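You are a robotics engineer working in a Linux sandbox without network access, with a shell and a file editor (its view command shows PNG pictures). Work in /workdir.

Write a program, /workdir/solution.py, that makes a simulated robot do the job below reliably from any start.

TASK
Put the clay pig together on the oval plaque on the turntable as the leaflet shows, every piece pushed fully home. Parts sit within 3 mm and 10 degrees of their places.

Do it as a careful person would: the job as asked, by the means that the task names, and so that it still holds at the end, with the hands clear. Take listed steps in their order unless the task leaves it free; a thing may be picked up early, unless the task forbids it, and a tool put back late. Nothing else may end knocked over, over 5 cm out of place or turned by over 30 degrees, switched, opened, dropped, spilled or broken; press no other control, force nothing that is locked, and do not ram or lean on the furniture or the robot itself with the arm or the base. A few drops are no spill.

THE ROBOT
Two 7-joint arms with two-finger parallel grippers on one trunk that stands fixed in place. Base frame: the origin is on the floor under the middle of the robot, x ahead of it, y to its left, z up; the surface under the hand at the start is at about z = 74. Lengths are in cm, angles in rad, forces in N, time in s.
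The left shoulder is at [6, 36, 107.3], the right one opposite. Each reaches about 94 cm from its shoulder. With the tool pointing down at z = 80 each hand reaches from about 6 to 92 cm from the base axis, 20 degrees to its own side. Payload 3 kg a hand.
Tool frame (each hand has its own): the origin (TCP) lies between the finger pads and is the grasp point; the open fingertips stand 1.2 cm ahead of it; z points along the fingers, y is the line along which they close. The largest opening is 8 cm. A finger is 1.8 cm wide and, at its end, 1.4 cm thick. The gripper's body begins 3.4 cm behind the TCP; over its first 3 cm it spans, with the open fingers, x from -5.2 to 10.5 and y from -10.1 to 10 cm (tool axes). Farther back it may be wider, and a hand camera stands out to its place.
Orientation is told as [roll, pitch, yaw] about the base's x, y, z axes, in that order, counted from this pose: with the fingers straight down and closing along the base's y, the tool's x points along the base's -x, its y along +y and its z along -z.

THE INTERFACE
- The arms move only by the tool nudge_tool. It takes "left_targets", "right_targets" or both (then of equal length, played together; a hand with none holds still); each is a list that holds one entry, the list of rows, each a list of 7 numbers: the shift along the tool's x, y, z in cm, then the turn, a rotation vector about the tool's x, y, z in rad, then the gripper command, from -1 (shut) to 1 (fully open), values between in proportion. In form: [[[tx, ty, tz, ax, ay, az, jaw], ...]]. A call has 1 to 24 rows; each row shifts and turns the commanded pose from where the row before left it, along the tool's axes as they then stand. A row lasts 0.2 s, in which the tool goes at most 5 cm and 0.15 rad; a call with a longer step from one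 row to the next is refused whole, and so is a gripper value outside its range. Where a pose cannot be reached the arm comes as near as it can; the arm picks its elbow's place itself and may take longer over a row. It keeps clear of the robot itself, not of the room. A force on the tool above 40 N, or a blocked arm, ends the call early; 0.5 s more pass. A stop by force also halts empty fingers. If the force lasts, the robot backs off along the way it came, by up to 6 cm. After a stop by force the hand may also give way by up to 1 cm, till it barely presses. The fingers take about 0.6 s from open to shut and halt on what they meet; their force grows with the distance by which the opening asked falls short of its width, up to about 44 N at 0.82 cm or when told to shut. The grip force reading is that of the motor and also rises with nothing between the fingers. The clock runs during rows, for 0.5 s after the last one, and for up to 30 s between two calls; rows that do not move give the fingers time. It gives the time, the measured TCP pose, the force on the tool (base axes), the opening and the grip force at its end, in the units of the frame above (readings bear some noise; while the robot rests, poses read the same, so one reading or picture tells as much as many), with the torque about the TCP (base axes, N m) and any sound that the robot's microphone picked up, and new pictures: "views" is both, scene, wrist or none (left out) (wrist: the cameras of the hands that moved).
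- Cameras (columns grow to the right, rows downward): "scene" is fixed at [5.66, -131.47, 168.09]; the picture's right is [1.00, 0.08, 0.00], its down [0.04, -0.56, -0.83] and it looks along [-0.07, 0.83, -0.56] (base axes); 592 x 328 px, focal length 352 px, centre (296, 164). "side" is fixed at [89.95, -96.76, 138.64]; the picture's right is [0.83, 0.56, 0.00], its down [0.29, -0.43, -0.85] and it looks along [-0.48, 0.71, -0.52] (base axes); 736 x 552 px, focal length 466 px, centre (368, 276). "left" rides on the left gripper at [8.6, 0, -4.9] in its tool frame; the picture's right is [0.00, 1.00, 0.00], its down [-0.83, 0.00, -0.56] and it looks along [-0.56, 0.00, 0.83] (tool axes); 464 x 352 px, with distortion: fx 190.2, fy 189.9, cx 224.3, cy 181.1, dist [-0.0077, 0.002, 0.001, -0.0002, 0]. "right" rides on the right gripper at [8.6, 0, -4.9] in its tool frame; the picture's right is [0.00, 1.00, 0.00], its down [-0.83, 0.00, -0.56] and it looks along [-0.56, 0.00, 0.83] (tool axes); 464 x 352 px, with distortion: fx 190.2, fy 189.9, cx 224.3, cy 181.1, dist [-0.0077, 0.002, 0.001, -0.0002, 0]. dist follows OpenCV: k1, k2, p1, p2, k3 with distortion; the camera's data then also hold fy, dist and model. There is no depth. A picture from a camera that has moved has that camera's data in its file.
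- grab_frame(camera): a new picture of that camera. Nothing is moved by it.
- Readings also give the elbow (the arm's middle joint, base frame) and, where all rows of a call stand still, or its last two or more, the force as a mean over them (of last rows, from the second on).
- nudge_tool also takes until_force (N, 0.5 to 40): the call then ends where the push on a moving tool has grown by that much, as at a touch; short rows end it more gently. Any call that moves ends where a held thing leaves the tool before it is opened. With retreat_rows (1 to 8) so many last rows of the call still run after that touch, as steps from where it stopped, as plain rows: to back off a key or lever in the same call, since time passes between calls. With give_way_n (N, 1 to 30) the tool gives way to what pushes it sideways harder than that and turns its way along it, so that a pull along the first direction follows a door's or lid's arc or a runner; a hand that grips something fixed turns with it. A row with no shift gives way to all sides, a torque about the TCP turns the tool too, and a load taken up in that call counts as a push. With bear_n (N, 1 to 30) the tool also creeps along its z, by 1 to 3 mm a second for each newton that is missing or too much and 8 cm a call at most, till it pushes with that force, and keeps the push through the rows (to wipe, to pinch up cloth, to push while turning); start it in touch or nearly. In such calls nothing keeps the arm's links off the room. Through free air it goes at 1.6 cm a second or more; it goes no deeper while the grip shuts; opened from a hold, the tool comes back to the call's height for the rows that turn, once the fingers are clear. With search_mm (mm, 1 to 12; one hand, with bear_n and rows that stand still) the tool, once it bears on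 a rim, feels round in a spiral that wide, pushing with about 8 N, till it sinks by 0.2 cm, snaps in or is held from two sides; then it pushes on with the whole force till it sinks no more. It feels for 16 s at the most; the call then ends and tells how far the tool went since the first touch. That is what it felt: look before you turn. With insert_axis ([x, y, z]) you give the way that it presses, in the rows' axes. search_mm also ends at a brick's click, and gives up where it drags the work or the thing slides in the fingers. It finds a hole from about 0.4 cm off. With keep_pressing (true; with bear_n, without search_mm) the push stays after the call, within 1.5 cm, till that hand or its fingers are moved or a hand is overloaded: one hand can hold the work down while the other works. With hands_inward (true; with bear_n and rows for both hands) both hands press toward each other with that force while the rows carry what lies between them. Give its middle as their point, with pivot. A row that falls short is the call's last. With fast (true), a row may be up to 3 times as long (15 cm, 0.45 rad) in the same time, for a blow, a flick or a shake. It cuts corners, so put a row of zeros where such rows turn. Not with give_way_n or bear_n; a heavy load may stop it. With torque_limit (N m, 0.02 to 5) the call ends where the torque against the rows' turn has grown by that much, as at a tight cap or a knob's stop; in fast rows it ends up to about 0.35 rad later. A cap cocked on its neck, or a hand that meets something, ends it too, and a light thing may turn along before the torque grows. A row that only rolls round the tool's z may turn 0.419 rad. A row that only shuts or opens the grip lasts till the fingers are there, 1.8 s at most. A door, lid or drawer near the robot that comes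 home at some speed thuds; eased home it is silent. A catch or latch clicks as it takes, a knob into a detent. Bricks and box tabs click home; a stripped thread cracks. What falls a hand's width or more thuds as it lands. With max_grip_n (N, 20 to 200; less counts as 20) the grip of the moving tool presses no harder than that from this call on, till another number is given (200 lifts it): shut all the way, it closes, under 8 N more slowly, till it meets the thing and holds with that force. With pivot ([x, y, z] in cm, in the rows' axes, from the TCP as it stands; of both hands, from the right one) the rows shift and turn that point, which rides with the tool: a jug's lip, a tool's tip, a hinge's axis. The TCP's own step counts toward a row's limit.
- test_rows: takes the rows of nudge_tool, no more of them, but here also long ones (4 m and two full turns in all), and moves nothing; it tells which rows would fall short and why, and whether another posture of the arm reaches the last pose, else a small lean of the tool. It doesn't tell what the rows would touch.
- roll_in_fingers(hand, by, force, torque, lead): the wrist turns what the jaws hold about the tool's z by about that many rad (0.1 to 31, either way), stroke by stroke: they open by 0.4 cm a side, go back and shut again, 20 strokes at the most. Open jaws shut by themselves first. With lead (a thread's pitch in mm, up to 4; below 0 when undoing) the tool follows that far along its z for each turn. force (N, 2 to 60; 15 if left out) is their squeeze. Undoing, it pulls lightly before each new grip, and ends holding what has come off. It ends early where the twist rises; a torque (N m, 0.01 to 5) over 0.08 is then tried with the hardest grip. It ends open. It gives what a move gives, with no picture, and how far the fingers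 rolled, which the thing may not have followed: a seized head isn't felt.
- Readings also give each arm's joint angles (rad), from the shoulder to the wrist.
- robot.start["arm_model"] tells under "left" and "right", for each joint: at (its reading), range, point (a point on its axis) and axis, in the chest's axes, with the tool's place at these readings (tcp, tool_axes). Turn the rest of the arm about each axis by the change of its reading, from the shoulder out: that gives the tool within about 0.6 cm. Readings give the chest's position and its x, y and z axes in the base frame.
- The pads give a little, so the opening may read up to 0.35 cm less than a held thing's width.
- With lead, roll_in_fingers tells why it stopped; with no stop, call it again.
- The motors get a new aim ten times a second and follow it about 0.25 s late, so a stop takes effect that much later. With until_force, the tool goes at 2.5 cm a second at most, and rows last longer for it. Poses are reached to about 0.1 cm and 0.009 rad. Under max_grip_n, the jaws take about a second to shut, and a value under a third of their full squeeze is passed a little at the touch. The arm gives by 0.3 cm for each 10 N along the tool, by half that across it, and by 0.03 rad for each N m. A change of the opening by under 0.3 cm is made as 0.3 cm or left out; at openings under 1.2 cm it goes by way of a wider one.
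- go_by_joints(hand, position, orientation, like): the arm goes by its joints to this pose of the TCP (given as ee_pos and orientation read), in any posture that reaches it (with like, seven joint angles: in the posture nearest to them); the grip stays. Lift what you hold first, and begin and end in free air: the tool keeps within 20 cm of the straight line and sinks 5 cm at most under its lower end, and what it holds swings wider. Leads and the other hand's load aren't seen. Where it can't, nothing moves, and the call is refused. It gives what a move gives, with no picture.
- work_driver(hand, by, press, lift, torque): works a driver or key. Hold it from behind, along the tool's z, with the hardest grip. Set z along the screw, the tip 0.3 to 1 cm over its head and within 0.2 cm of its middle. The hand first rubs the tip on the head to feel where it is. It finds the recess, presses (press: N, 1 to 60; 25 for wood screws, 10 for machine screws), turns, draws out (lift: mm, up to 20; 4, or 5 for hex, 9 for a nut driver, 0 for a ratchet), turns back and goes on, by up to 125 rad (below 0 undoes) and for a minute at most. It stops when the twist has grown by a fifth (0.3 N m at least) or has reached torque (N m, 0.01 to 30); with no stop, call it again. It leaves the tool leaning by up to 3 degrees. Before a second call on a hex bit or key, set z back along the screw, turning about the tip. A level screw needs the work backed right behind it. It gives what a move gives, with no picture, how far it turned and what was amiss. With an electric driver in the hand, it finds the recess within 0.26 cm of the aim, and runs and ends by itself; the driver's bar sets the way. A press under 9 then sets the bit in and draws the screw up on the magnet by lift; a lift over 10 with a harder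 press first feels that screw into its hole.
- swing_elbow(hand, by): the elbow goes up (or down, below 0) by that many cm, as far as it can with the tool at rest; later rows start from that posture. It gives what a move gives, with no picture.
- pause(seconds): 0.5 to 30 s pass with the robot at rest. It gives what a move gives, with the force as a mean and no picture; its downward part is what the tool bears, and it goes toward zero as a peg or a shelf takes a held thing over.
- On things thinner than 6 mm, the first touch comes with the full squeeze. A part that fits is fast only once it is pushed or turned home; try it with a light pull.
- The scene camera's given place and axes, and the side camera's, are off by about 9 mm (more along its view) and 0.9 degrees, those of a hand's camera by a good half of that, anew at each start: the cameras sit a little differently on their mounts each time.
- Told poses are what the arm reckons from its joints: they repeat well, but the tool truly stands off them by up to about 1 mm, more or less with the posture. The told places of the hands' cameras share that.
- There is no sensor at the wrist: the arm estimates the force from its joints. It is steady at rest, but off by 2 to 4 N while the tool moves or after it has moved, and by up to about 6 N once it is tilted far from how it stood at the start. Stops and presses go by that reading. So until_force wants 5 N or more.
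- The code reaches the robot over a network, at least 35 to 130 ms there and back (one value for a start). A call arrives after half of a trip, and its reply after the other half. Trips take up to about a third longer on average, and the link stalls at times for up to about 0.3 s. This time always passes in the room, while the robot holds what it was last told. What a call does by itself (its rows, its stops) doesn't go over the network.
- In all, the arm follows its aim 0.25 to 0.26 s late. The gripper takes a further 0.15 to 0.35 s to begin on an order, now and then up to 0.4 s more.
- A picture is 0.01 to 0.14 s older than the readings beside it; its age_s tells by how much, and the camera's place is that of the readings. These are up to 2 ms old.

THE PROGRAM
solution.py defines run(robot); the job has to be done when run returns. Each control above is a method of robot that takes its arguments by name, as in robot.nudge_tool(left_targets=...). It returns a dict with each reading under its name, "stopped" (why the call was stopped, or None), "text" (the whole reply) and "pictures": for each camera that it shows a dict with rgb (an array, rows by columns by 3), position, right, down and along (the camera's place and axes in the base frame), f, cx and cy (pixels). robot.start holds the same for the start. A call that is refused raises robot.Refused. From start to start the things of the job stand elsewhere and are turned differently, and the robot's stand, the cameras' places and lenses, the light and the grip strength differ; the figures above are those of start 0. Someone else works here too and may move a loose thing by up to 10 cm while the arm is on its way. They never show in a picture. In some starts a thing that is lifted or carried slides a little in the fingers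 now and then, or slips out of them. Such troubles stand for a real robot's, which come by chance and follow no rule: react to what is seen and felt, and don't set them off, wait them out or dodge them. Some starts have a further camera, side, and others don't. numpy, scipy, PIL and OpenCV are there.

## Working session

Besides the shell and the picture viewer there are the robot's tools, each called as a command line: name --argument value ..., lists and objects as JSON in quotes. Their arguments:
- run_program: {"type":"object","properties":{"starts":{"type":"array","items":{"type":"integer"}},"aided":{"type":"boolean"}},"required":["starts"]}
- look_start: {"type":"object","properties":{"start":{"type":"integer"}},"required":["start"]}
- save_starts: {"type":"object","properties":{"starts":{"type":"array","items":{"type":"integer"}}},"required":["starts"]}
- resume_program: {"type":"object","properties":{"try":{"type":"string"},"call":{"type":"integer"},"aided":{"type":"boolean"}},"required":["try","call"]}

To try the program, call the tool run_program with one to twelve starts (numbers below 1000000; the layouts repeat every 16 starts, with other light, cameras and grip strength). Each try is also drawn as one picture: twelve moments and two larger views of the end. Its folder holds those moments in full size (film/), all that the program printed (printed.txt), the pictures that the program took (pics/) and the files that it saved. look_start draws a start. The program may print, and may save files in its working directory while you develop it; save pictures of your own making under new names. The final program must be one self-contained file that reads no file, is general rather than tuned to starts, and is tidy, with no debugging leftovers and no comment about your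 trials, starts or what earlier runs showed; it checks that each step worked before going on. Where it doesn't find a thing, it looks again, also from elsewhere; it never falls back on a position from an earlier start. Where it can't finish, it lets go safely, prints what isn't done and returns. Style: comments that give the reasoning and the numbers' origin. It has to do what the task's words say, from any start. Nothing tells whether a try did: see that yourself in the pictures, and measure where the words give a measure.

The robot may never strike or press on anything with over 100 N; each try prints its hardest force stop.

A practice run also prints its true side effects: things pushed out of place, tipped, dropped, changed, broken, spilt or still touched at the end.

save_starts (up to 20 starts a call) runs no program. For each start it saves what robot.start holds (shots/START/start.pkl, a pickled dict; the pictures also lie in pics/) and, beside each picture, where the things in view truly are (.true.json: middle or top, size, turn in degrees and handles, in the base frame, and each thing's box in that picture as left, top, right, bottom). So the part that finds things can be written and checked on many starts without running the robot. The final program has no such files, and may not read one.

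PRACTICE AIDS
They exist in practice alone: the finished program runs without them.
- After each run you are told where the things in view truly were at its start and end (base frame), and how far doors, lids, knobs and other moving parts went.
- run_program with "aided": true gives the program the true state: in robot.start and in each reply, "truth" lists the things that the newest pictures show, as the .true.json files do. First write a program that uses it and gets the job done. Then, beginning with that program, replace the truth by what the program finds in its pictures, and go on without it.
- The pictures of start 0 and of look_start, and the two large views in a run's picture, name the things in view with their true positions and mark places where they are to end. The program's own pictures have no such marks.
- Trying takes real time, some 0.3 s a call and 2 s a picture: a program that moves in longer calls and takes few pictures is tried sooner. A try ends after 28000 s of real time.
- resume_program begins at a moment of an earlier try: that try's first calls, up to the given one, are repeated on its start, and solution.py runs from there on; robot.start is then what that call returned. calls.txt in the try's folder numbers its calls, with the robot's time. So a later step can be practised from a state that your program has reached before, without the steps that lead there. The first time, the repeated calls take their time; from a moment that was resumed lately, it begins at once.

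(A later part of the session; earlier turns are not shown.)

```bash
cd /workdir && wc -l src/*.py && cat src/m_job.py
```

```text
   109 src/a_maths.py
    89 src/b_kin.py
    95 src/c_solid.py
   119 src/d_parts.py
   278 src/e_view.py
   192 src/f_room.py
   249 src/g_rig.py
   408 src/h_plan.py
    95 src/i_scene.py
   110 src/j_eyes.py
   328 src/k_find.py
   182 src/m_job.py
   502 src/n_work.py
    11 src/x_run.py
  2767 total
# ----------------------------------------------------------------------------------------------
# Knowing where things are
# ----------------------------------------------------------------------------------------------
ON_A_TOP = belief((2, 2, 0.01), (0.001, 0.001, 0.1))
LEAFLET_BELIEF = belief((2, 2, 0.2), (0.01, 0.02, 0.1))
ON_THE_PLATE = belief((0.5, 0.5, 0.002), (0.0005, 0.0005, 0.05))
LYING_MOVES = [(0, 0, 0, 0, 0, a * DEG) for a in (15, -15)]
ALL_ROUND = [(0, 0, 0, 0, 0, a * DEG) for a in range(30, 360, 30)]
LEANING = [(0, 0, 0.2, *(25 * DEG * about(2, a * DEG) @ EX)) for a in range(0, 360, 45)]    # on the board's edge, say


def good_fit(part):
    """The share of its outline that lies on edges where a part really is; on the pale plate its lit side does not show."""
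    return (0.45 if middle(part)[2] < PLATE_Z else 0.28) * KINDS[part.kind].fill


class Lookout:
    def __init__(self, rig):
        self.rig, self.eyes, self.room = rig, Eyes(rig), None
        self.surveyed = False

    def find_furniture(self):
        """Finds the large things in the first pictures; if these do not show them, in more from higher up."""
        rig, views = self.rig, self.eyes.first
        for _ in range(3):
            T, score = find_turntable(views)
            turntable = thing_at("turntable", T)
            (block, on_block), (leaflet, on_leaflet) = find_block(views, turntable), find_leaflet(views, turntable)
            if min(score, on_block, on_leaflet) > 0.25 * len(views):    # a picture that shows one whole gives 0.9
                block, leaflet = thing_at("block", block), thing_at("leaflet", leaflet)
                plaque = thing_at("plaque", find_plaque(views, turntable)[0])
                self.eyes.calibrate(views, [turntable, block, leaflet],
                                    [belief((2, 2, 0.03), 0.002), ON_A_TOP, LEAFLET_BELIEF], [], (6, 3, 1.5))
                self.room = rig.room = Room(turntable, block, leaflet, plaque)
                return
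            for hand in HANDS:
                rig.glide(hand, shifted(rig.aim[hand], 6 * EZ - 3 * EX))
                views.append(self.eyes.take(hand))
        raise Setback("the turntable, the block and the leaflet are not all to be seen")

    def floor_cells(self, reach=0):
        """Points just over the table where parts are laid out; with reach, also that much farther out and
        under the plate, where one may have rolled."""
        cells = grid(np.arange(TABLE_FRONT + 2, 24 + reach, 2.5), np.arange(-47.5 - reach, 48 + 1.5 * reach, 2.5), [0])
        cells[:, :2] += self.room.centre
        cells[:, 2] = self.room.floor(cells) + 0.7
        return cells[(self.room.beyond_plate(cells) > -1.5 - reach / 3) & (self.room.distance(cells) > 0)]

    def survey(self, again=False):
        """Pictures of the whole table, each hand taking its own side; again, from other places."""
        cells, views = self.floor_cells(7 * again), []
        for hand in HANDS:
            side = self.rig.arms[hand].side
            foci = grid([-11, 0, 13], side * np.array([3, 18, 34]), [BOARD_Z]) + np.r_[self.room.centre, 0]
            foci += again * self.rig.dice.normal((2, 4 * side, 0), (4, 4, 0), foci.shape)
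            self.rig.park(other(hand))
            self.eyes.study(hand, cells[side * (cells[:, 1] - self.room.centre[1]) > -1], views, [23], 12.3, foci=foci,
                            floor=PLATE_Z + 2)
        return views

    def take_stock(self):
        views = self.eyes.first + self.survey()
        self.settle_furniture(views)
        self.find_parts(views)
        self.surveyed = True

    def settle_furniture(self, views):
        room = self.room
        fixed = [belief((2, 2, 0.01), 0.001), ON_A_TOP]
        self.eyes.calibrate(views, [room.turntable, room.block], fixed, [room.leaflet], (10, 6, 3))
        room.plaque.T = find_plaque(views, room.turntable)[0]
        self.eyes.calibrate(views, [room.turntable, room.block, room.plaque], fixed + [ON_A_TOP], [room.leaflet],
                            (4, 2, 1.5))
        room.centre, room.facing = room.turntable.T[:2, 3].copy(), room.plaque.T[:3, :3]
        fit([room.leaflet], views, [room.turntable, room.plaque], [LEAFLET_BELIEF], (6, 3, 2))

    def missing(self):
        kinds = [kind for kind, _, _ in STEPS]
        for thing in self.room.built + self.room.loose + [load for load in self.rig.load.values() if load]:
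            kinds.remove(thing.kind)
        return kinds

    def find_parts(self, views, centre=None, radius=60, raised=False):
        """Adds those of the missing parts that the pictures show round the centre, on the table or, if
        raised, on the plate. A known part that they do not bear out may have been moved there by up to 10 cm,
        so it is looked for as well."""
        room = self.room
        centre = room.centre if centre is None else centre[:2]
        low = np.r_[np.maximum(centre - radius, room.centre + (TABLE_FRONT, TABLE_END)), (PLATE_Z if raised else TABLE_Z) - 0.2]
        high = np.r_[np.minimum(centre + radius, room.centre + (TABLE_BACK - 4, WALL_Y)), low[2] + 8]
        unsure = [part for part in room.loose if np.abs(middle(part)[:2] - centre).max() < radius + 10
                  and not raised and not self.borne_out(part, views)]
        room.loose = [part for part in room.loose if part not in unsure]
        found = recognise(room, views, self.missing(), low, high, room.loose)
        room.loose += found
        for part in sorted(unsure, key=lambda part: -np.linalg.norm(middle(part)[:2] - centre)):
            if part.kind in self.missing() and all(np.linalg.norm(middle(part) - middle(new)) > 1.5 for new in found):
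                room.loose.append(part)

    def nearer_hand(self, point):
        return min(HANDS, key=lambda hand: np.linalg.norm(self.rig.arms[hand].shoulder - point))

    def look(self, points, *how, **options):
        """Pictures of the points by the nearer hand or, if that one gets none, by the other."""
        views, first = [], self.nearer_hand(points.mean(0))
        for hand in (first, other(first)):
            if not views:
                self.rig.park(other(hand))
                self.eyes.study(hand, points, views, *how, **options)
        return views

    def search(self, centre, radius):
        """Looks for missing parts on the table round the centre."""
        cells = self.floor_cells(7)
        cells = cells[np.linalg.norm((cells - centre)[:, :2], axis=1) < radius]
        views = self.look(cells, [16 + radius / 2], 13, most=4, floor=PLATE_Z) if len(cells) else []
        if len(views) > 1:
            self.find_parts(views, centre, radius + 3)

    def search_plate(self):
        """Looks for missing parts on the plate and the plaque, from all round the pig."""
        room = self.room
        cells = place(room.turntable.T, lathe([(0, radius) for radius in (4.5, 7, 9.5, 12)], sides=16))
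        cells[:, 2] = room.floor(cells) + 0.7
        foci = place(room.turntable.T, lathe([(1, 5)], sides=4))
        views = self.look(cells, [20, 26], 13, normals=EZ, foci=foci, most=5, floor=PLATE_Z + 4)
        fit([room.plaque], views, room.furniture(), [ON_THE_PLATE], (8, 4, 2), riders=room.built)
        self.find_parts(views, room.turntable.T[:3, 3], PLATE_RADIUS + 1, raised=True)

    def beside(self, part):
        return [thing for thing in self.room.furniture() + self.room.things() if thing is not part]

    def match(self, part, views, moves=LYING_MOVES):
        """Fits a loose part to pictures. The ways in which it usually lies have a start on the others."""
        usual = lies_as_usual(part)
        share, count = refit(part, views, self.beside(part), resting_belief(usual), moves)
        return share - 0.06 * (not usual), count

    def borne_out(self, part, views):
        T, share = part.T, self.match(part, views, ())[0]
        part.T = T
        return share > good_fit(part)

    def confirm(self, part, views):
        """A part that is not there any more is struck off, if enough of it should be in sight to tell. One
        picture alone may have the light against it; bare wood gives under 0.1."""
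        (share, count), least = self.match(part, views), good_fit(part) * (0.65 if len(views) == 1 else 1)
        if share < least and count * least > 8:
            self.room.loose.remove(part)
            raise Setback(f"the {part.kind} is not where it was seen", middle(part))

    def reconsider(self, part, views):
        """Tries all the ways in which the part may lie there, and keeps the one that fits best."""
        room, centre = self.room, middle(part)
        room.loose.remove(part)
        rivals = [part] + recognise(room, views, [part.kind], centre - (4, 4, 3), centre + 4, list(room.loose))
        rivals += [thing_at(part.kind, shifted(T, np.r_[centre[:2], room.floor(centre)])) for T in rests(part.kind)]
        # An ear's outline is nearly a triangle and a tail's nearly a bar, so each is tried all the way round.
        fits = [(self.match(rival, views, ALL_ROUND)[0], rival.T) for rival in rivals]
        for rival in rivals * 2 if max(share for share, _ in fits) < 0.6 else ():
            share, _ = refit(rival, views, self.beside(rival), resting_belief(False), LEANING)
            fits.append((share - 0.06, rival.T))
        part.T = max(fits, key=lambda result: result[0])[1]
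        room.loose.append(part)

    def inspect(self, part):
        """A close look at a loose part from two sides, or from more if it does not look as expected."""
        centre, views = middle(part), []
        hand, points = self.nearer_hand(centre), place(part.T, part.solids[0].points[::29])
        distances = np.array([12, 16]) + 1.5 * part.solids[0].radius
        self.rig.park(other(hand))
        self.eyes.study(hand, points, views, distances, 14.5, [part], most=2)
        if self.match(part, views)[0] < 0.66:
            self.eyes.study(hand, points, views, distances, 17, [part], most=2)
            self.reconsider(part, views)
        for _ in range(2 * (part.kind in MARKED)):
            if not read_tokens(part, views, self.beside(part)):
                points, normals = tokens(part)
                self.eyes.study(hand, points, views, distances, 8, [part], normals, centre[None], 1, pitches=LOW_PITCHES)
        self.confirm(part, views)
```

```bash
cd /workdir && sed -n 1,420p src/n_work.py
```

```text
# ----------------------------------------------------------------------------------------------
# Handling the parts
# ----------------------------------------------------------------------------------------------
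TOUCH = 8                   # N: twice what the force reading may be off while the tool moves
STEADY_MOUNTS = belief(0.08, 0.003)     # what is left after calibration: the arms' own 1 mm
SLIDES = [(x, 0, z, 0, a * DEG, 0) for x, z, a in ((0, 0.5, 0), (0.5, 0, 0), (-0.5, 0, 0), (0, -0.5, 0),
                                                   (0, 0, 20), (0, 0, -20))]
HOME = 0.06                 # a part that stands off its seat by less needs no further push
NEARLY_HOME = 0.25          # one that gets no further counts as in if it stands off by less
SAG = 7 * DEG               # of a part whose dowel sits sideways in its hole, which is 0.6 mm wider
# Of the 10 degrees that a part may be off, the snout's sag takes 9, which leaves 4 across it.
ROLL_LIMITS = {"snout": 3 * DEG, "trotter": 8 * DEG}
PIG_FIT = 0.3               # of the pig's outline, half finds its edges at the right place, and a fifth 1 cm off it
TRIES = 30                  # moves and looks that one step may take
CAREFUL_TRIES = 6           # after so many the hand may pass 1 mm nearer to the pig


def turned_like(goal, part):
    """The goal, turned about its axis as near to the part's pose as the part's symmetry allows."""
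    roll, turns = roll_of(inverse(goal) @ part.T), KINDS[part.kind].turns
    return goal @ pose(about(2, np.round(roll * turns / (2 * np.pi)) * 2 * np.pi / turns if turns else roll))


def is_upright(goal):
    return goal[2, 2] > 0.98


def is_askew(goal, off):
    """Whether a dowel is off its hole's direction, or rolled, by more than the pictures may be wrong."""
    return not is_upright(goal) and turn_between(off, np.eye(4)) > 2.5 * DEG


class Job(Lookout):
    def __init__(self, rig):
        super().__init__(rig)
        self.seated = {}            # the part on each finished step's seat
        self.inspected = []         # the loose parts that have been looked at closely
        self.lost_near = None       # where a part has to be looked for
        self.hunts = 0              # searches since a part was last found
        self.proofs = []            # the step whose part is still to be looked at closely, once for each try
        self.tries = collections.Counter()
        self.pig_moved = False
        self.spins = 0              # how often the plate has been turned back
        self.load_shows = True      # the last pictures bore the held part's pose out
        self.regrip = False         # the held part has to be put down and taken anew
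        self.slid = None            # the kind of part for which the turntable has been slid aside, till it is fetched

    def host(self, index):
        return next(thing for thing in [self.room.plaque] + self.room.built if thing.kind == STEPS[index][1])

    def goal(self, index):
        return self.host(index).T @ STEPS[index][2]

    def holder(self):
        return next((hand for hand in HANDS if self.rig.load[hand]), None)

    def held(self, hand):
        """The hand's load where it now is."""
        load = self.rig.load[hand]
        return thing_at(load.kind, self.rig.tool(hand) @ load.T)

    def loads(self):
        return [self.held(hand) for hand in HANDS if self.rig.load[hand]]

    # Picking up and putting down

    def fetch(self, plan):
        """Picks a loose part up, and finds how it lies in the fingers."""
        rig, hand, part, reach = self.rig, plan.hand, plan.part, plan.pick
        rig.park(other(hand))
        rig.jaws(hand, reach.opening)
        rig.approach(hand, reach)
        grip, seen = inverse(part.T) @ reach.T, part.T
        self.confirm(part, [self.eyes.take(hand)])
        if np.linalg.norm(middle(part) - place(seen, part.solids[0].middle)) > 0.3:
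            self.inspected = [thing for thing in self.inspected if thing is not part]
            raise Setback(f"the {part.kind} has moved a little")
        part.T = seen
        landed = rig.glide(hand, reach.T, pace=1, until_force=TOUCH)
        if landed:
            rig.jaws(hand, 0)
        self.room.loose.remove(part)
        if not landed or abs(rig.gap(hand) + 0.1 - plan.width) > 0.4:
            rig.jaws(hand, reach.opening)
            rig.glide(hand, reach.entry)
            raise Setback(f"the grip on the {part.kind} failed", middle(part))
        # The fingers draw it to the middle between them, but leave it where it was along them.
        rig.load[hand] = thing_at(part.kind, inverse(rig.tool(hand)) @ part.T)
        rig.load[hand].T[1, 3] = inverse(grip)[1, 3]
        rig.glide(hand, reach.entry, pace=1.5)
        self.slid = None if self.slid == part.kind else self.slid
        self.gauge_load(hand, [self.eyes.take(hand)], 0.1)

    def still_holds(self, hand):
        if self.rig.gap(hand) < 0.5:
            part, self.rig.load[hand] = self.held(hand), None
            raise Setback(f"the {part.kind} slipped out", middle(part))

    def gauge_load(self, hand, views, doubt):
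        """Finds how the part lies in the fingers. Doubt scales how far it may be off from what is known;
        it is free to be far off only where that explains the pictures clearly better: then it has slid."""
        self.still_holds(hand)
        rig, part = self.rig, self.held(hand)
        axes, others, fill = rig.tool(hand)[:3, :3], self.beside(part), KINDS[part.kind].fill
        across = doubt < 1 or len(views) < 2 or self.place_along_sight(part, views, others)
        slid = thing_at(part.kind, part.T)
        share, _ = refit(part, views, others, belief((0.06, 0.03, 0.06), (0.015, 0.02, 0.03), axes) / doubt ** 2)
        if share < 0.65:
            loosely = belief((0.15, 0.03, 0.15), (0.03, 0.1, 0.06), axes)
            better, _ = refit(slid, views, others, loosely, SLIDES @ np.kron(np.eye(2), axes).T)
            if better > max(share + 0.15, 0.55 * fill):
                part, share = slid, better
        self.load_shows = across and share > 0.45 * fill
        if doubt >= 1 and KINDS[part.kind].turns:
            refit(part, views, others, belief(0.03, (0.01, 0.01, 0.05), part.T[:3, :3]))
        if part.kind in MARKED and (doubt >= 1 or part.kind == "snout"):
            read_tokens(part, views, others)
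        rig.load[hand].T = inverse(rig.tool(hand)) @ part.T

    def place_along_sight(self, part, views, others):
        """The hand's own picture, the first, cannot show a slide along its sight, so the other ones have to.
        Tells whether they bear the part out, where it was or else where it has been put."""
        seen, least = thing_at(part.kind, part.T), 0.25 * KINDS[part.kind].fill
        share, count = refit(seen, views[1:], others, belief(0.1, 0.02))
        if share > least or count < 15:
            return True
        moves = np.outer(np.linspace(-1.2, 1.2, 9), np.r_[unit(middle(part) - views[0].T[:3, 3]), 0, 0, 0])
        seen.T = part.T
        better, _ = refit(seen, views[1:], others, belief(0.1, 0.02), moves)
        part.T = seen.T if better > share + least else part.T
        return better > share + least

    def release(self, hand, away):
        """Opens the fingers, wider where there is room, and draws the hand back to that pose."""
        rig = self.rig
        room = self.room.clearance(blend(rig.tool(hand), away, np.linspace(0, 1, 5)), rig.gap(hand) + 2 * LET_GO)
        rig.jaws(hand, rig.gap(hand) + LET_GO * (2 if room.min() > 0.3 else 1))
        rig.load[hand], self.regrip = None, False
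        rig.glide(hand, away, pace=1.5)

    def lay_down(self, hand, reach=None):
        """Puts the held part down on a free spot."""
        rig, room, load = self.rig, self.room, self.rig.load[hand]
        if not reach:
            rot = tippings(load.kind, pose(TOOL_DOWN)[None], load.T[None], rig.gap(hand) + LET_GO)[0][0]
            reach = (find_rest(rig, hand, self.held(hand), load.T, rot, rig.gap(hand) + LET_GO)
                     or find_rest(rig, hand, self.held(hand), load.T, TOOL_DOWN, rig.gap(hand) + LET_GO))
        if not reach:
            raise Setback(f"there is no place for the {load.kind}")
        rig.approach(hand, reach)
        self.gauge_load(hand, [self.eyes.take(hand)], 0.1)
        part = self.held(hand)
        lowest = min(place(part.T, skin(part))[:, 2].min(), place(rig.tool(hand), gripper_skin(reach.opening))[:, 2].min())
        rig.glide(hand, shifted(rig.aim[hand], (room.floor(middle(part)) - lowest) * EZ), pace=1, until_force=TOUCH)
        part = self.held(hand)
        self.release(hand, reach.entry)
        if unhandiness(part.kind, part.T[:3, :3]) < TIPS_OVER:
            room.loose.append(settled(room, part.kind, part.T))
        else:
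            self.search(middle(part), 4)

    def shift(self, plan):
        self.fetch(plan)
        self.lay_down(plan.hand, plan.seat)

    # Seating

    def gauge_seat(self, views, index):
        """Where the seat is. The plaque lies loose on a plate that spins, so it is fitted anew each time,
        with all that is on it; then body or head by itself, which has 3 degrees of play on the rod."""
        room, host, others = self.room, self.host(index), self.room.furniture() + self.loads()
        found, count = fit([room.plaque], views, others, [ON_THE_PLATE], (8, 4, 2), STEADY_MOUNTS, room.built)[0]
        # Plaque, body and head fit nearly as well when turned; the apple and the rod stand out by colour.
        marks = [Thing("rod", room.plaque.solids[1:2], room.plaque.T)] if not room.built else room.built[1:2]
        votes = [colour_votes(thing, views, others + [t for t in room.things() if t is not thing], room.meets_table)
                 for thing in marks]
        if found < 0.8 * PIG_FIT * (count - 50) or any(no > max(1.5 * yes, 40) for yes, no in votes):
            self.pig_moved = True
            raise Setback("the pig is not where it was")
        if host is room.plaque:
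            return self.goal(index)
        seen = thing_at(host.kind, host.T)
        fit([seen], views, others + [thing for thing in room.things() if thing is not host],
            [belief(0.05, (0.01, 0.01, 0.03))], (3, 1.5))
        host.T = host.T @ pose(about(2, roll_of(inverse(host.T) @ seen.T)))
        return seen.T @ STEPS[index][2]

    def gauge(self, hand, index, watchers, doubt=0.4, earlier=()):
        """The cameras measure the held part against its seat. Returns the seat, turned as the part is
        where that makes no difference, and the part's pose in its frame."""
        self.still_holds(hand)
        views = [self.eyes.take(watcher) for watcher in watchers] + list(earlier)
        goal = self.gauge_seat(views, index)
        self.gauge_load(hand, views, doubt)
        goal = turned_like(goal, self.held(hand))
        return goal, inverse(goal) @ self.held(hand).T

    def line_up(self, hand, index, watchers, goal, off, target):
        """Brings the held part to the target pose, in its seat's frame. The arm stops up to 1 mm off its
        aim, so the aim moves by what is missing; of the last 2 mm only by most, as the joints stick and slip."""
        rig = self.rig
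        for _ in range(4):
            share = 0.7 if np.linalg.norm((off - target)[:3, 3]) < 0.2 else 1
            rig.glide(hand, goal @ blend(off, target, [share])[0] @ inverse(goal @ off) @ rig.aim[hand], pace=0.6,
                      until_force=TOUCH)
            goal, off = self.gauge(hand, index, watchers)
            if np.linalg.norm((off - target)[:2, 3]) < 0.085 and turn_between(off, target) < 3 * DEG:
                break
        return goal, off

    def slide_on(self, hand, index, watchers, goal, off, height):
        """Moves the held part along its seat's axis to that height, and measures again. Where the plate has
        spun under the push, the part turns after it, about the piece of its dowel that is in the hole."""
        rig, aim = self.rig, self.rig.aim[hand]
        if is_askew(goal, off):
            pivot = place(goal @ off, -(DOWEL + off[2, 3]) / 2 * EZ)
            aim = pose(goal[:3, :3] @ (goal @ off)[:3, :3].T, pivot) @ shifted(aim, -pivot)
        rig.glide(hand, shifted(aim, (height - off[2, 3]) * goal[:3, 2]), pace=0.5, until_force=TOUCH)
        return self.gauge(hand, index, watchers)

    def push_home(self, hand, index, watchers, goal, off):
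        """Pushes till the part is home or gets no further. From the side, the pig gives way to less force
        than the arm can feel, so there it goes by short steps and only the pictures tell."""
        stroke, stride = KINDS[STEPS[index][0]].stroke, 10 if is_upright(goal) else 0.45
        height = stroke - min(stride, 0.7)
        for _ in range(6):
            before = min(off[2, 3], stroke + 0.15)
            goal, off = self.slide_on(hand, index, watchers, goal, off, height)
            if off[2, 3] < HOME or before - off[2, 3] < min(0.35 * (before - height), 0.5):
                break
            height = max(off[2, 3] - stride, -HOME / 2)
        for _ in range(2):
            if off[2, 3] < NEARLY_HOME and is_askew(goal, off):
                goal, off = self.slide_on(hand, index, watchers, goal, off, min(off[2, 3], 0))
        return goal, off

    def seat(self, hand, index, reach):
        """Puts the held part on its seat while the other hand looks on from the side."""
        rig, kind, views = self.rig, STEPS[index][0], []
        stroke = KINDS[kind].stroke
        rig.approach(hand, reach)
        self.still_holds(hand)
        points = place(self.goal(index), lathe([(0.3, 0.6), (stroke + 0.3, 0.6), (stroke + 1.5, 0.8)], sides=4))
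        for _ in range(3):
            self.eyes.study(other(hand), points, views, np.array([19, 23, 28]) + stroke / 3, 18 + 6 * len(views), most=1,
                            pitches=LOW_PITCHES, busy=reach.run[:-1])
            watchers = [hand] + [other(hand)] * bool(views)
            goal, off = self.gauge(hand, index, watchers, 1, views[:-1])
            if self.load_shows:
                break
        if turn_between(off, np.eye(4)) > 12 * DEG or np.linalg.norm(off[:2, 3]) > 0.8:
            raise Setback(f"the {kind} has shifted in the fingers")
        # A miss is most likely along the sight of the hand's own camera, so further tries begin that way.
        # They also lean by 1.5 degrees, which frees a part that binds on the rod.
        sight = unit((place(inverse(goal) @ rig.tool(hand), self.eyes.mounts[hand][:3, 3]) - off[:3, 3]) * (1, 1, 0))
        stood = self.room.plaque.T[:3, 3]
        for aside in (0 * sight, 0 * sight, sight, -sight, np.cross(EZ, sight), np.cross(sight, EZ)):
            target = pose(turn(1.5 * DEG * np.cross(EZ, aside)), 0.17 * aside + (stroke + 0.4) * EZ)
            goal, off = self.push_home(hand, index, watchers, *self.line_up(hand, index, watchers, goal, off, target))
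            if off[2, 3] < NEARLY_HOME and np.linalg.norm(off[:2, 3]) < 0.5:
                return self.let_go(hand, index, watchers)
            self.slide_on(hand, index, watchers, goal, off, stroke + 0.8)
            goal, off = self.gauge(hand, index, watchers, 1)
            if np.linalg.norm(self.room.plaque.T[:3, 3] - stood) > 1.2:     # each miss shoves the pig on
                break
        self.regrip = True
        raise Setback(f"the {kind} does not go home")

    def let_go(self, hand, index, watchers):
        rig, goal = self.rig, turned_like(self.goal(index), self.held(hand))
        part, pivot = thing_at(STEPS[index][0], goal), place(goal, -DOWEL / 2 * EZ)
        if not is_upright(goal):
            # A dowel that is let go against its hole's side rolls down it, so it is laid on the bottom first.
            # It also gets the 1 mm that the pictures may miss; not an ear, where that would spin the plate.
            by = 0.13 * EZ if part.kind == "ear" else 0.07 * EZ + 0.09 * goal[:3, 2]
            rig.glide(hand, shifted(rig.aim[hand], -by), until_force=TOUCH)
            part.T = pose(turn(SAG * unit(np.cross(EZ, goal[:3, 2]))), pivot) @ shifted(goal, -pivot)
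        self.release(hand, shifted(rig.aim[hand], (KINDS[part.kind].stroke + STAND_OFF) * goal[:3, 2]))
        self.seated[index] = part
        self.room.built.append(part)
        views = [self.eyes.take(watcher) for watcher in watchers]
        self.proofs = [index] * 6 * (part.kind in MARKED)
        rig.park(other(hand))
        self.check(index, views)

    def check(self, index, views):
        """Makes sure that a part has stayed on its seat; if need be by looks at where it hides the hole."""
        room, part, goal = self.room, self.seated[index], self.goal(index)
        for distances in ((), (14, 18), (18, 23)):
            if distances:
                more = self.look(place(goal, [0.3 * EZ]), distances, 14, [part], goal[None, :3, 2], most=1, pitches=LOW_PITCHES)
                fit([room.plaque], more, room.furniture(), [ON_THE_PLATE], (4, 2), riders=room.built)
                views = views + more
            yes, no = colour_votes(part, views, self.beside(part), room.meets_table)
            if yes > max(10, 2.5 * no):
                return
        if no > max(yes, 12):
            room.built.remove(self.seated.pop(index))
            raise Setback(f"the {part.kind} is not on its seat", middle(part))

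    def prove(self, index):
        """A part rolls a little as it is let go and sags. So a snout or trotter gets a close look from the
        front, and is turned on its seat if its marks are off."""
        rig, part = self.rig, self.seated[index]
        points, normals = tokens(thing_at(part.kind, self.goal(index)))
        views = self.look(points[:1], (12, 15), 19, [part], normals[:1], most=1 + (part.kind == "snout"), pitches=LOW_PITCHES)
        goal = self.gauge_seat(views, index)
        (read_nostrils if part.kind == "snout" else read_cleft)(part, views, self.beside(part))
        roll = roll_of(inverse(part.T) @ turned_like(goal, part))
        plans = (plan_twist(rig, part, share * roll) for share in (1, 0.5, 0.25))
        plan = next(filter(None, plans), None) if abs(roll) > ROLL_LIMITS[part.kind] else None
        if not plan:
            return self.proofs.clear()
        hand = plan.hand
        rig.park(other(hand))
        rig.jaws(hand, plan.pick.opening)
        rig.approach(hand, plan.pick)
        if rig.glide(hand, plan.pick.T, pace=1, until_force=TOUCH):
            rig.jaws(hand, 0)
            rig.glide(hand, plan.seat.T, shifted(plan.seat.T, -HOME * part.T[:3, 2]), until_force=TOUCH)
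            part.T = plan.seat.T @ inverse(plan.pick.T) @ part.T
        self.release(hand, shifted(rig.aim[hand], (DOWEL + STAND_OFF) * part.T[:3, 2]))
        self.check(index, [self.eyes.take(hand)])

    # The turntable

    def view_pig(self, hand):
        views, points = [], place(self.room.plaque.T, lathe([(2, 7), (9, 3.5)], sides=6))
        self.eyes.study(hand, points, views, self.rig.dice.uniform(22, 26) + np.array([0, 6]), 14, most=3)
        return views

    def locate_pig(self, views):
        """Fits the turntable, and on it the pig, which may have spun and slid. Returns the share of its
        outline that then lies on edges."""
        room, others = self.room, self.room.furniture() + self.loads()
        pig, stood = [room.plaque] + room.built, room.turntable.T[:3, 3]
        fit([room.turntable], views, [room.leaflet] + pig, [belief((2, 2, 0.01), 0.001)], (12, 6, 3))
        carry(pig, shifted(room.plaque.T, room.turntable.T[:3, 3] - stood))
        if len(pig) > 2:        # the apple's bearing from the plate's middle tells the spin, roughly
            pig.insert(0, pig.pop(2))
            at = find_apple(views, room.turntable)
            (x0, y0), (x1, y1) = np.array([pig[0].T[:2, 3], at[:2]]) - room.turntable.T[:2, 3]
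            carry(pig, pose(about(2, np.arctan2(y1, x1) - np.arctan2(y0, x0)) @ pig[0].T[:3, :3], at))
        else:
            carry(pig, find_plaque(views, room.turntable)[0])
        for angles in ((8, -8, 16, -16, 24, -24), (4, -4)):
            share, _ = refit(pig[0], views, others, ON_THE_PLATE, np.outer(angles, np.r_[0, 0, 0, EZ * DEG]), 0.55, pig[1:])
        return share

    def find_pig(self, hand):
        self.pig_moved = self.locate_pig(self.view_pig(hand)) < PIG_FIT

    def push_turntable(self, by):
        rig, room = self.rig, self.room
        hand, reach = plan_push(rig, by) or (None, None)
        if not reach:
            raise Setback("the turntable cannot be pushed")
        rig.park(other(hand))
        rig.jaws(hand, PUSH_OPENING)
        rig.approach(hand, reach)
        if rig.glide(hand, reach.T, pace=1, until_force=TOUCH):
            rig.glide(hand, shifted(reach.T, by + PUSH_PLAY * unit(by)), pace=0.4)
            room.slide_turntable(max((rig.tool(hand) - reach.T)[:3, 3] @ unit(by) - PUSH_PLAY, 0) * unit(by))
        back = shifted(rig.aim[hand], -PUSH_PLAY * unit(by))
        rig.glide(hand, back, shifted(back, 4 * EZ))
        self.pig_moved = True
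        self.find_pig(hand)

    def spin_back(self, least):
        """Turns the plate back if it has spun by more than that under the pushes. Tells whether it did."""
        rig, angle = self.rig, self.room.turn_back()
        plan = abs(angle) > least and self.spins < 6 and plan_spin(rig, angle)
        if not plan:
            return False
        (hand, reach, arc), self.spins = plan, self.spins + 1
        rig.jaws(hand, SPIN_OPENING)
        rig.approach(hand, reach)
        self.pig_moved = True
        if rig.glide(hand, reach.T, pace=1, until_force=TOUCH) and rig.stand(hand, 3, bear_n=TOUCH):
            rig.aim[hand] = reach.T     # rows are steps, so those along the arc keep the press
            rig.glide(hand, *arc[1:], pace=0.7, bear_n=TOUCH)
        rig.glide(hand, shifted(rig.aim[hand], 4 * EZ))
        self.find_pig(hand)
        return True

    def make_room(self, index, parts):
        """None of the parts can go to the goal with one grip: moves one of them, or what is in the way."""
        rig, room = self.rig, self.room
        plan = next(filter(None, (plan_shift(rig, part, self.goal(index)) for part in parts)), None)
        if plan and np.isinf(plan.seat.onward):     # no way of lying would do: it is tight at the seat
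            if self.spin_back(4 * DEG):
                return None
            if not rig.daring:
                self.tries[index] = CAREFUL_TRIES
                return None
        if not plan:
            loose, room.loose = room.loose, parts[:1]
            hemmed_in, room.loose = plan_shift(rig, parts[0]), loose
            if not hemmed_in:
                by = plan_slide(rig, parts[0])
                if by is None:          # most likely it does not lie as it was thought to
                    room.loose.remove(parts[0])
                    raise Setback(f"the {parts[0].kind} cannot be got at", middle(parts[0]))
                self.slid = parts[0].kind
                return self.push_turntable(by)
            near = sorted(loose, key=lambda thing: np.linalg.norm(middle(thing) - middle(parts[0])))[1:4]
            plan = next(filter(None, (plan_shift(rig, thing) for thing in near)), None)
            if not plan:
                raise Setback(f"the {parts[0].kind} is hemmed in")
        self.shift(plan)

    # The whole job

    def advance(self, index):
        """Does the next thing that the step needs; after the last step, index is None."""
        rig, room, hand = self.rig, self.room, self.holder()
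        if not self.surveyed:
            return self.take_stock()
        if self.pig_moved:
            return self.find_pig(other(hand) if hand else HANDS[0])
```

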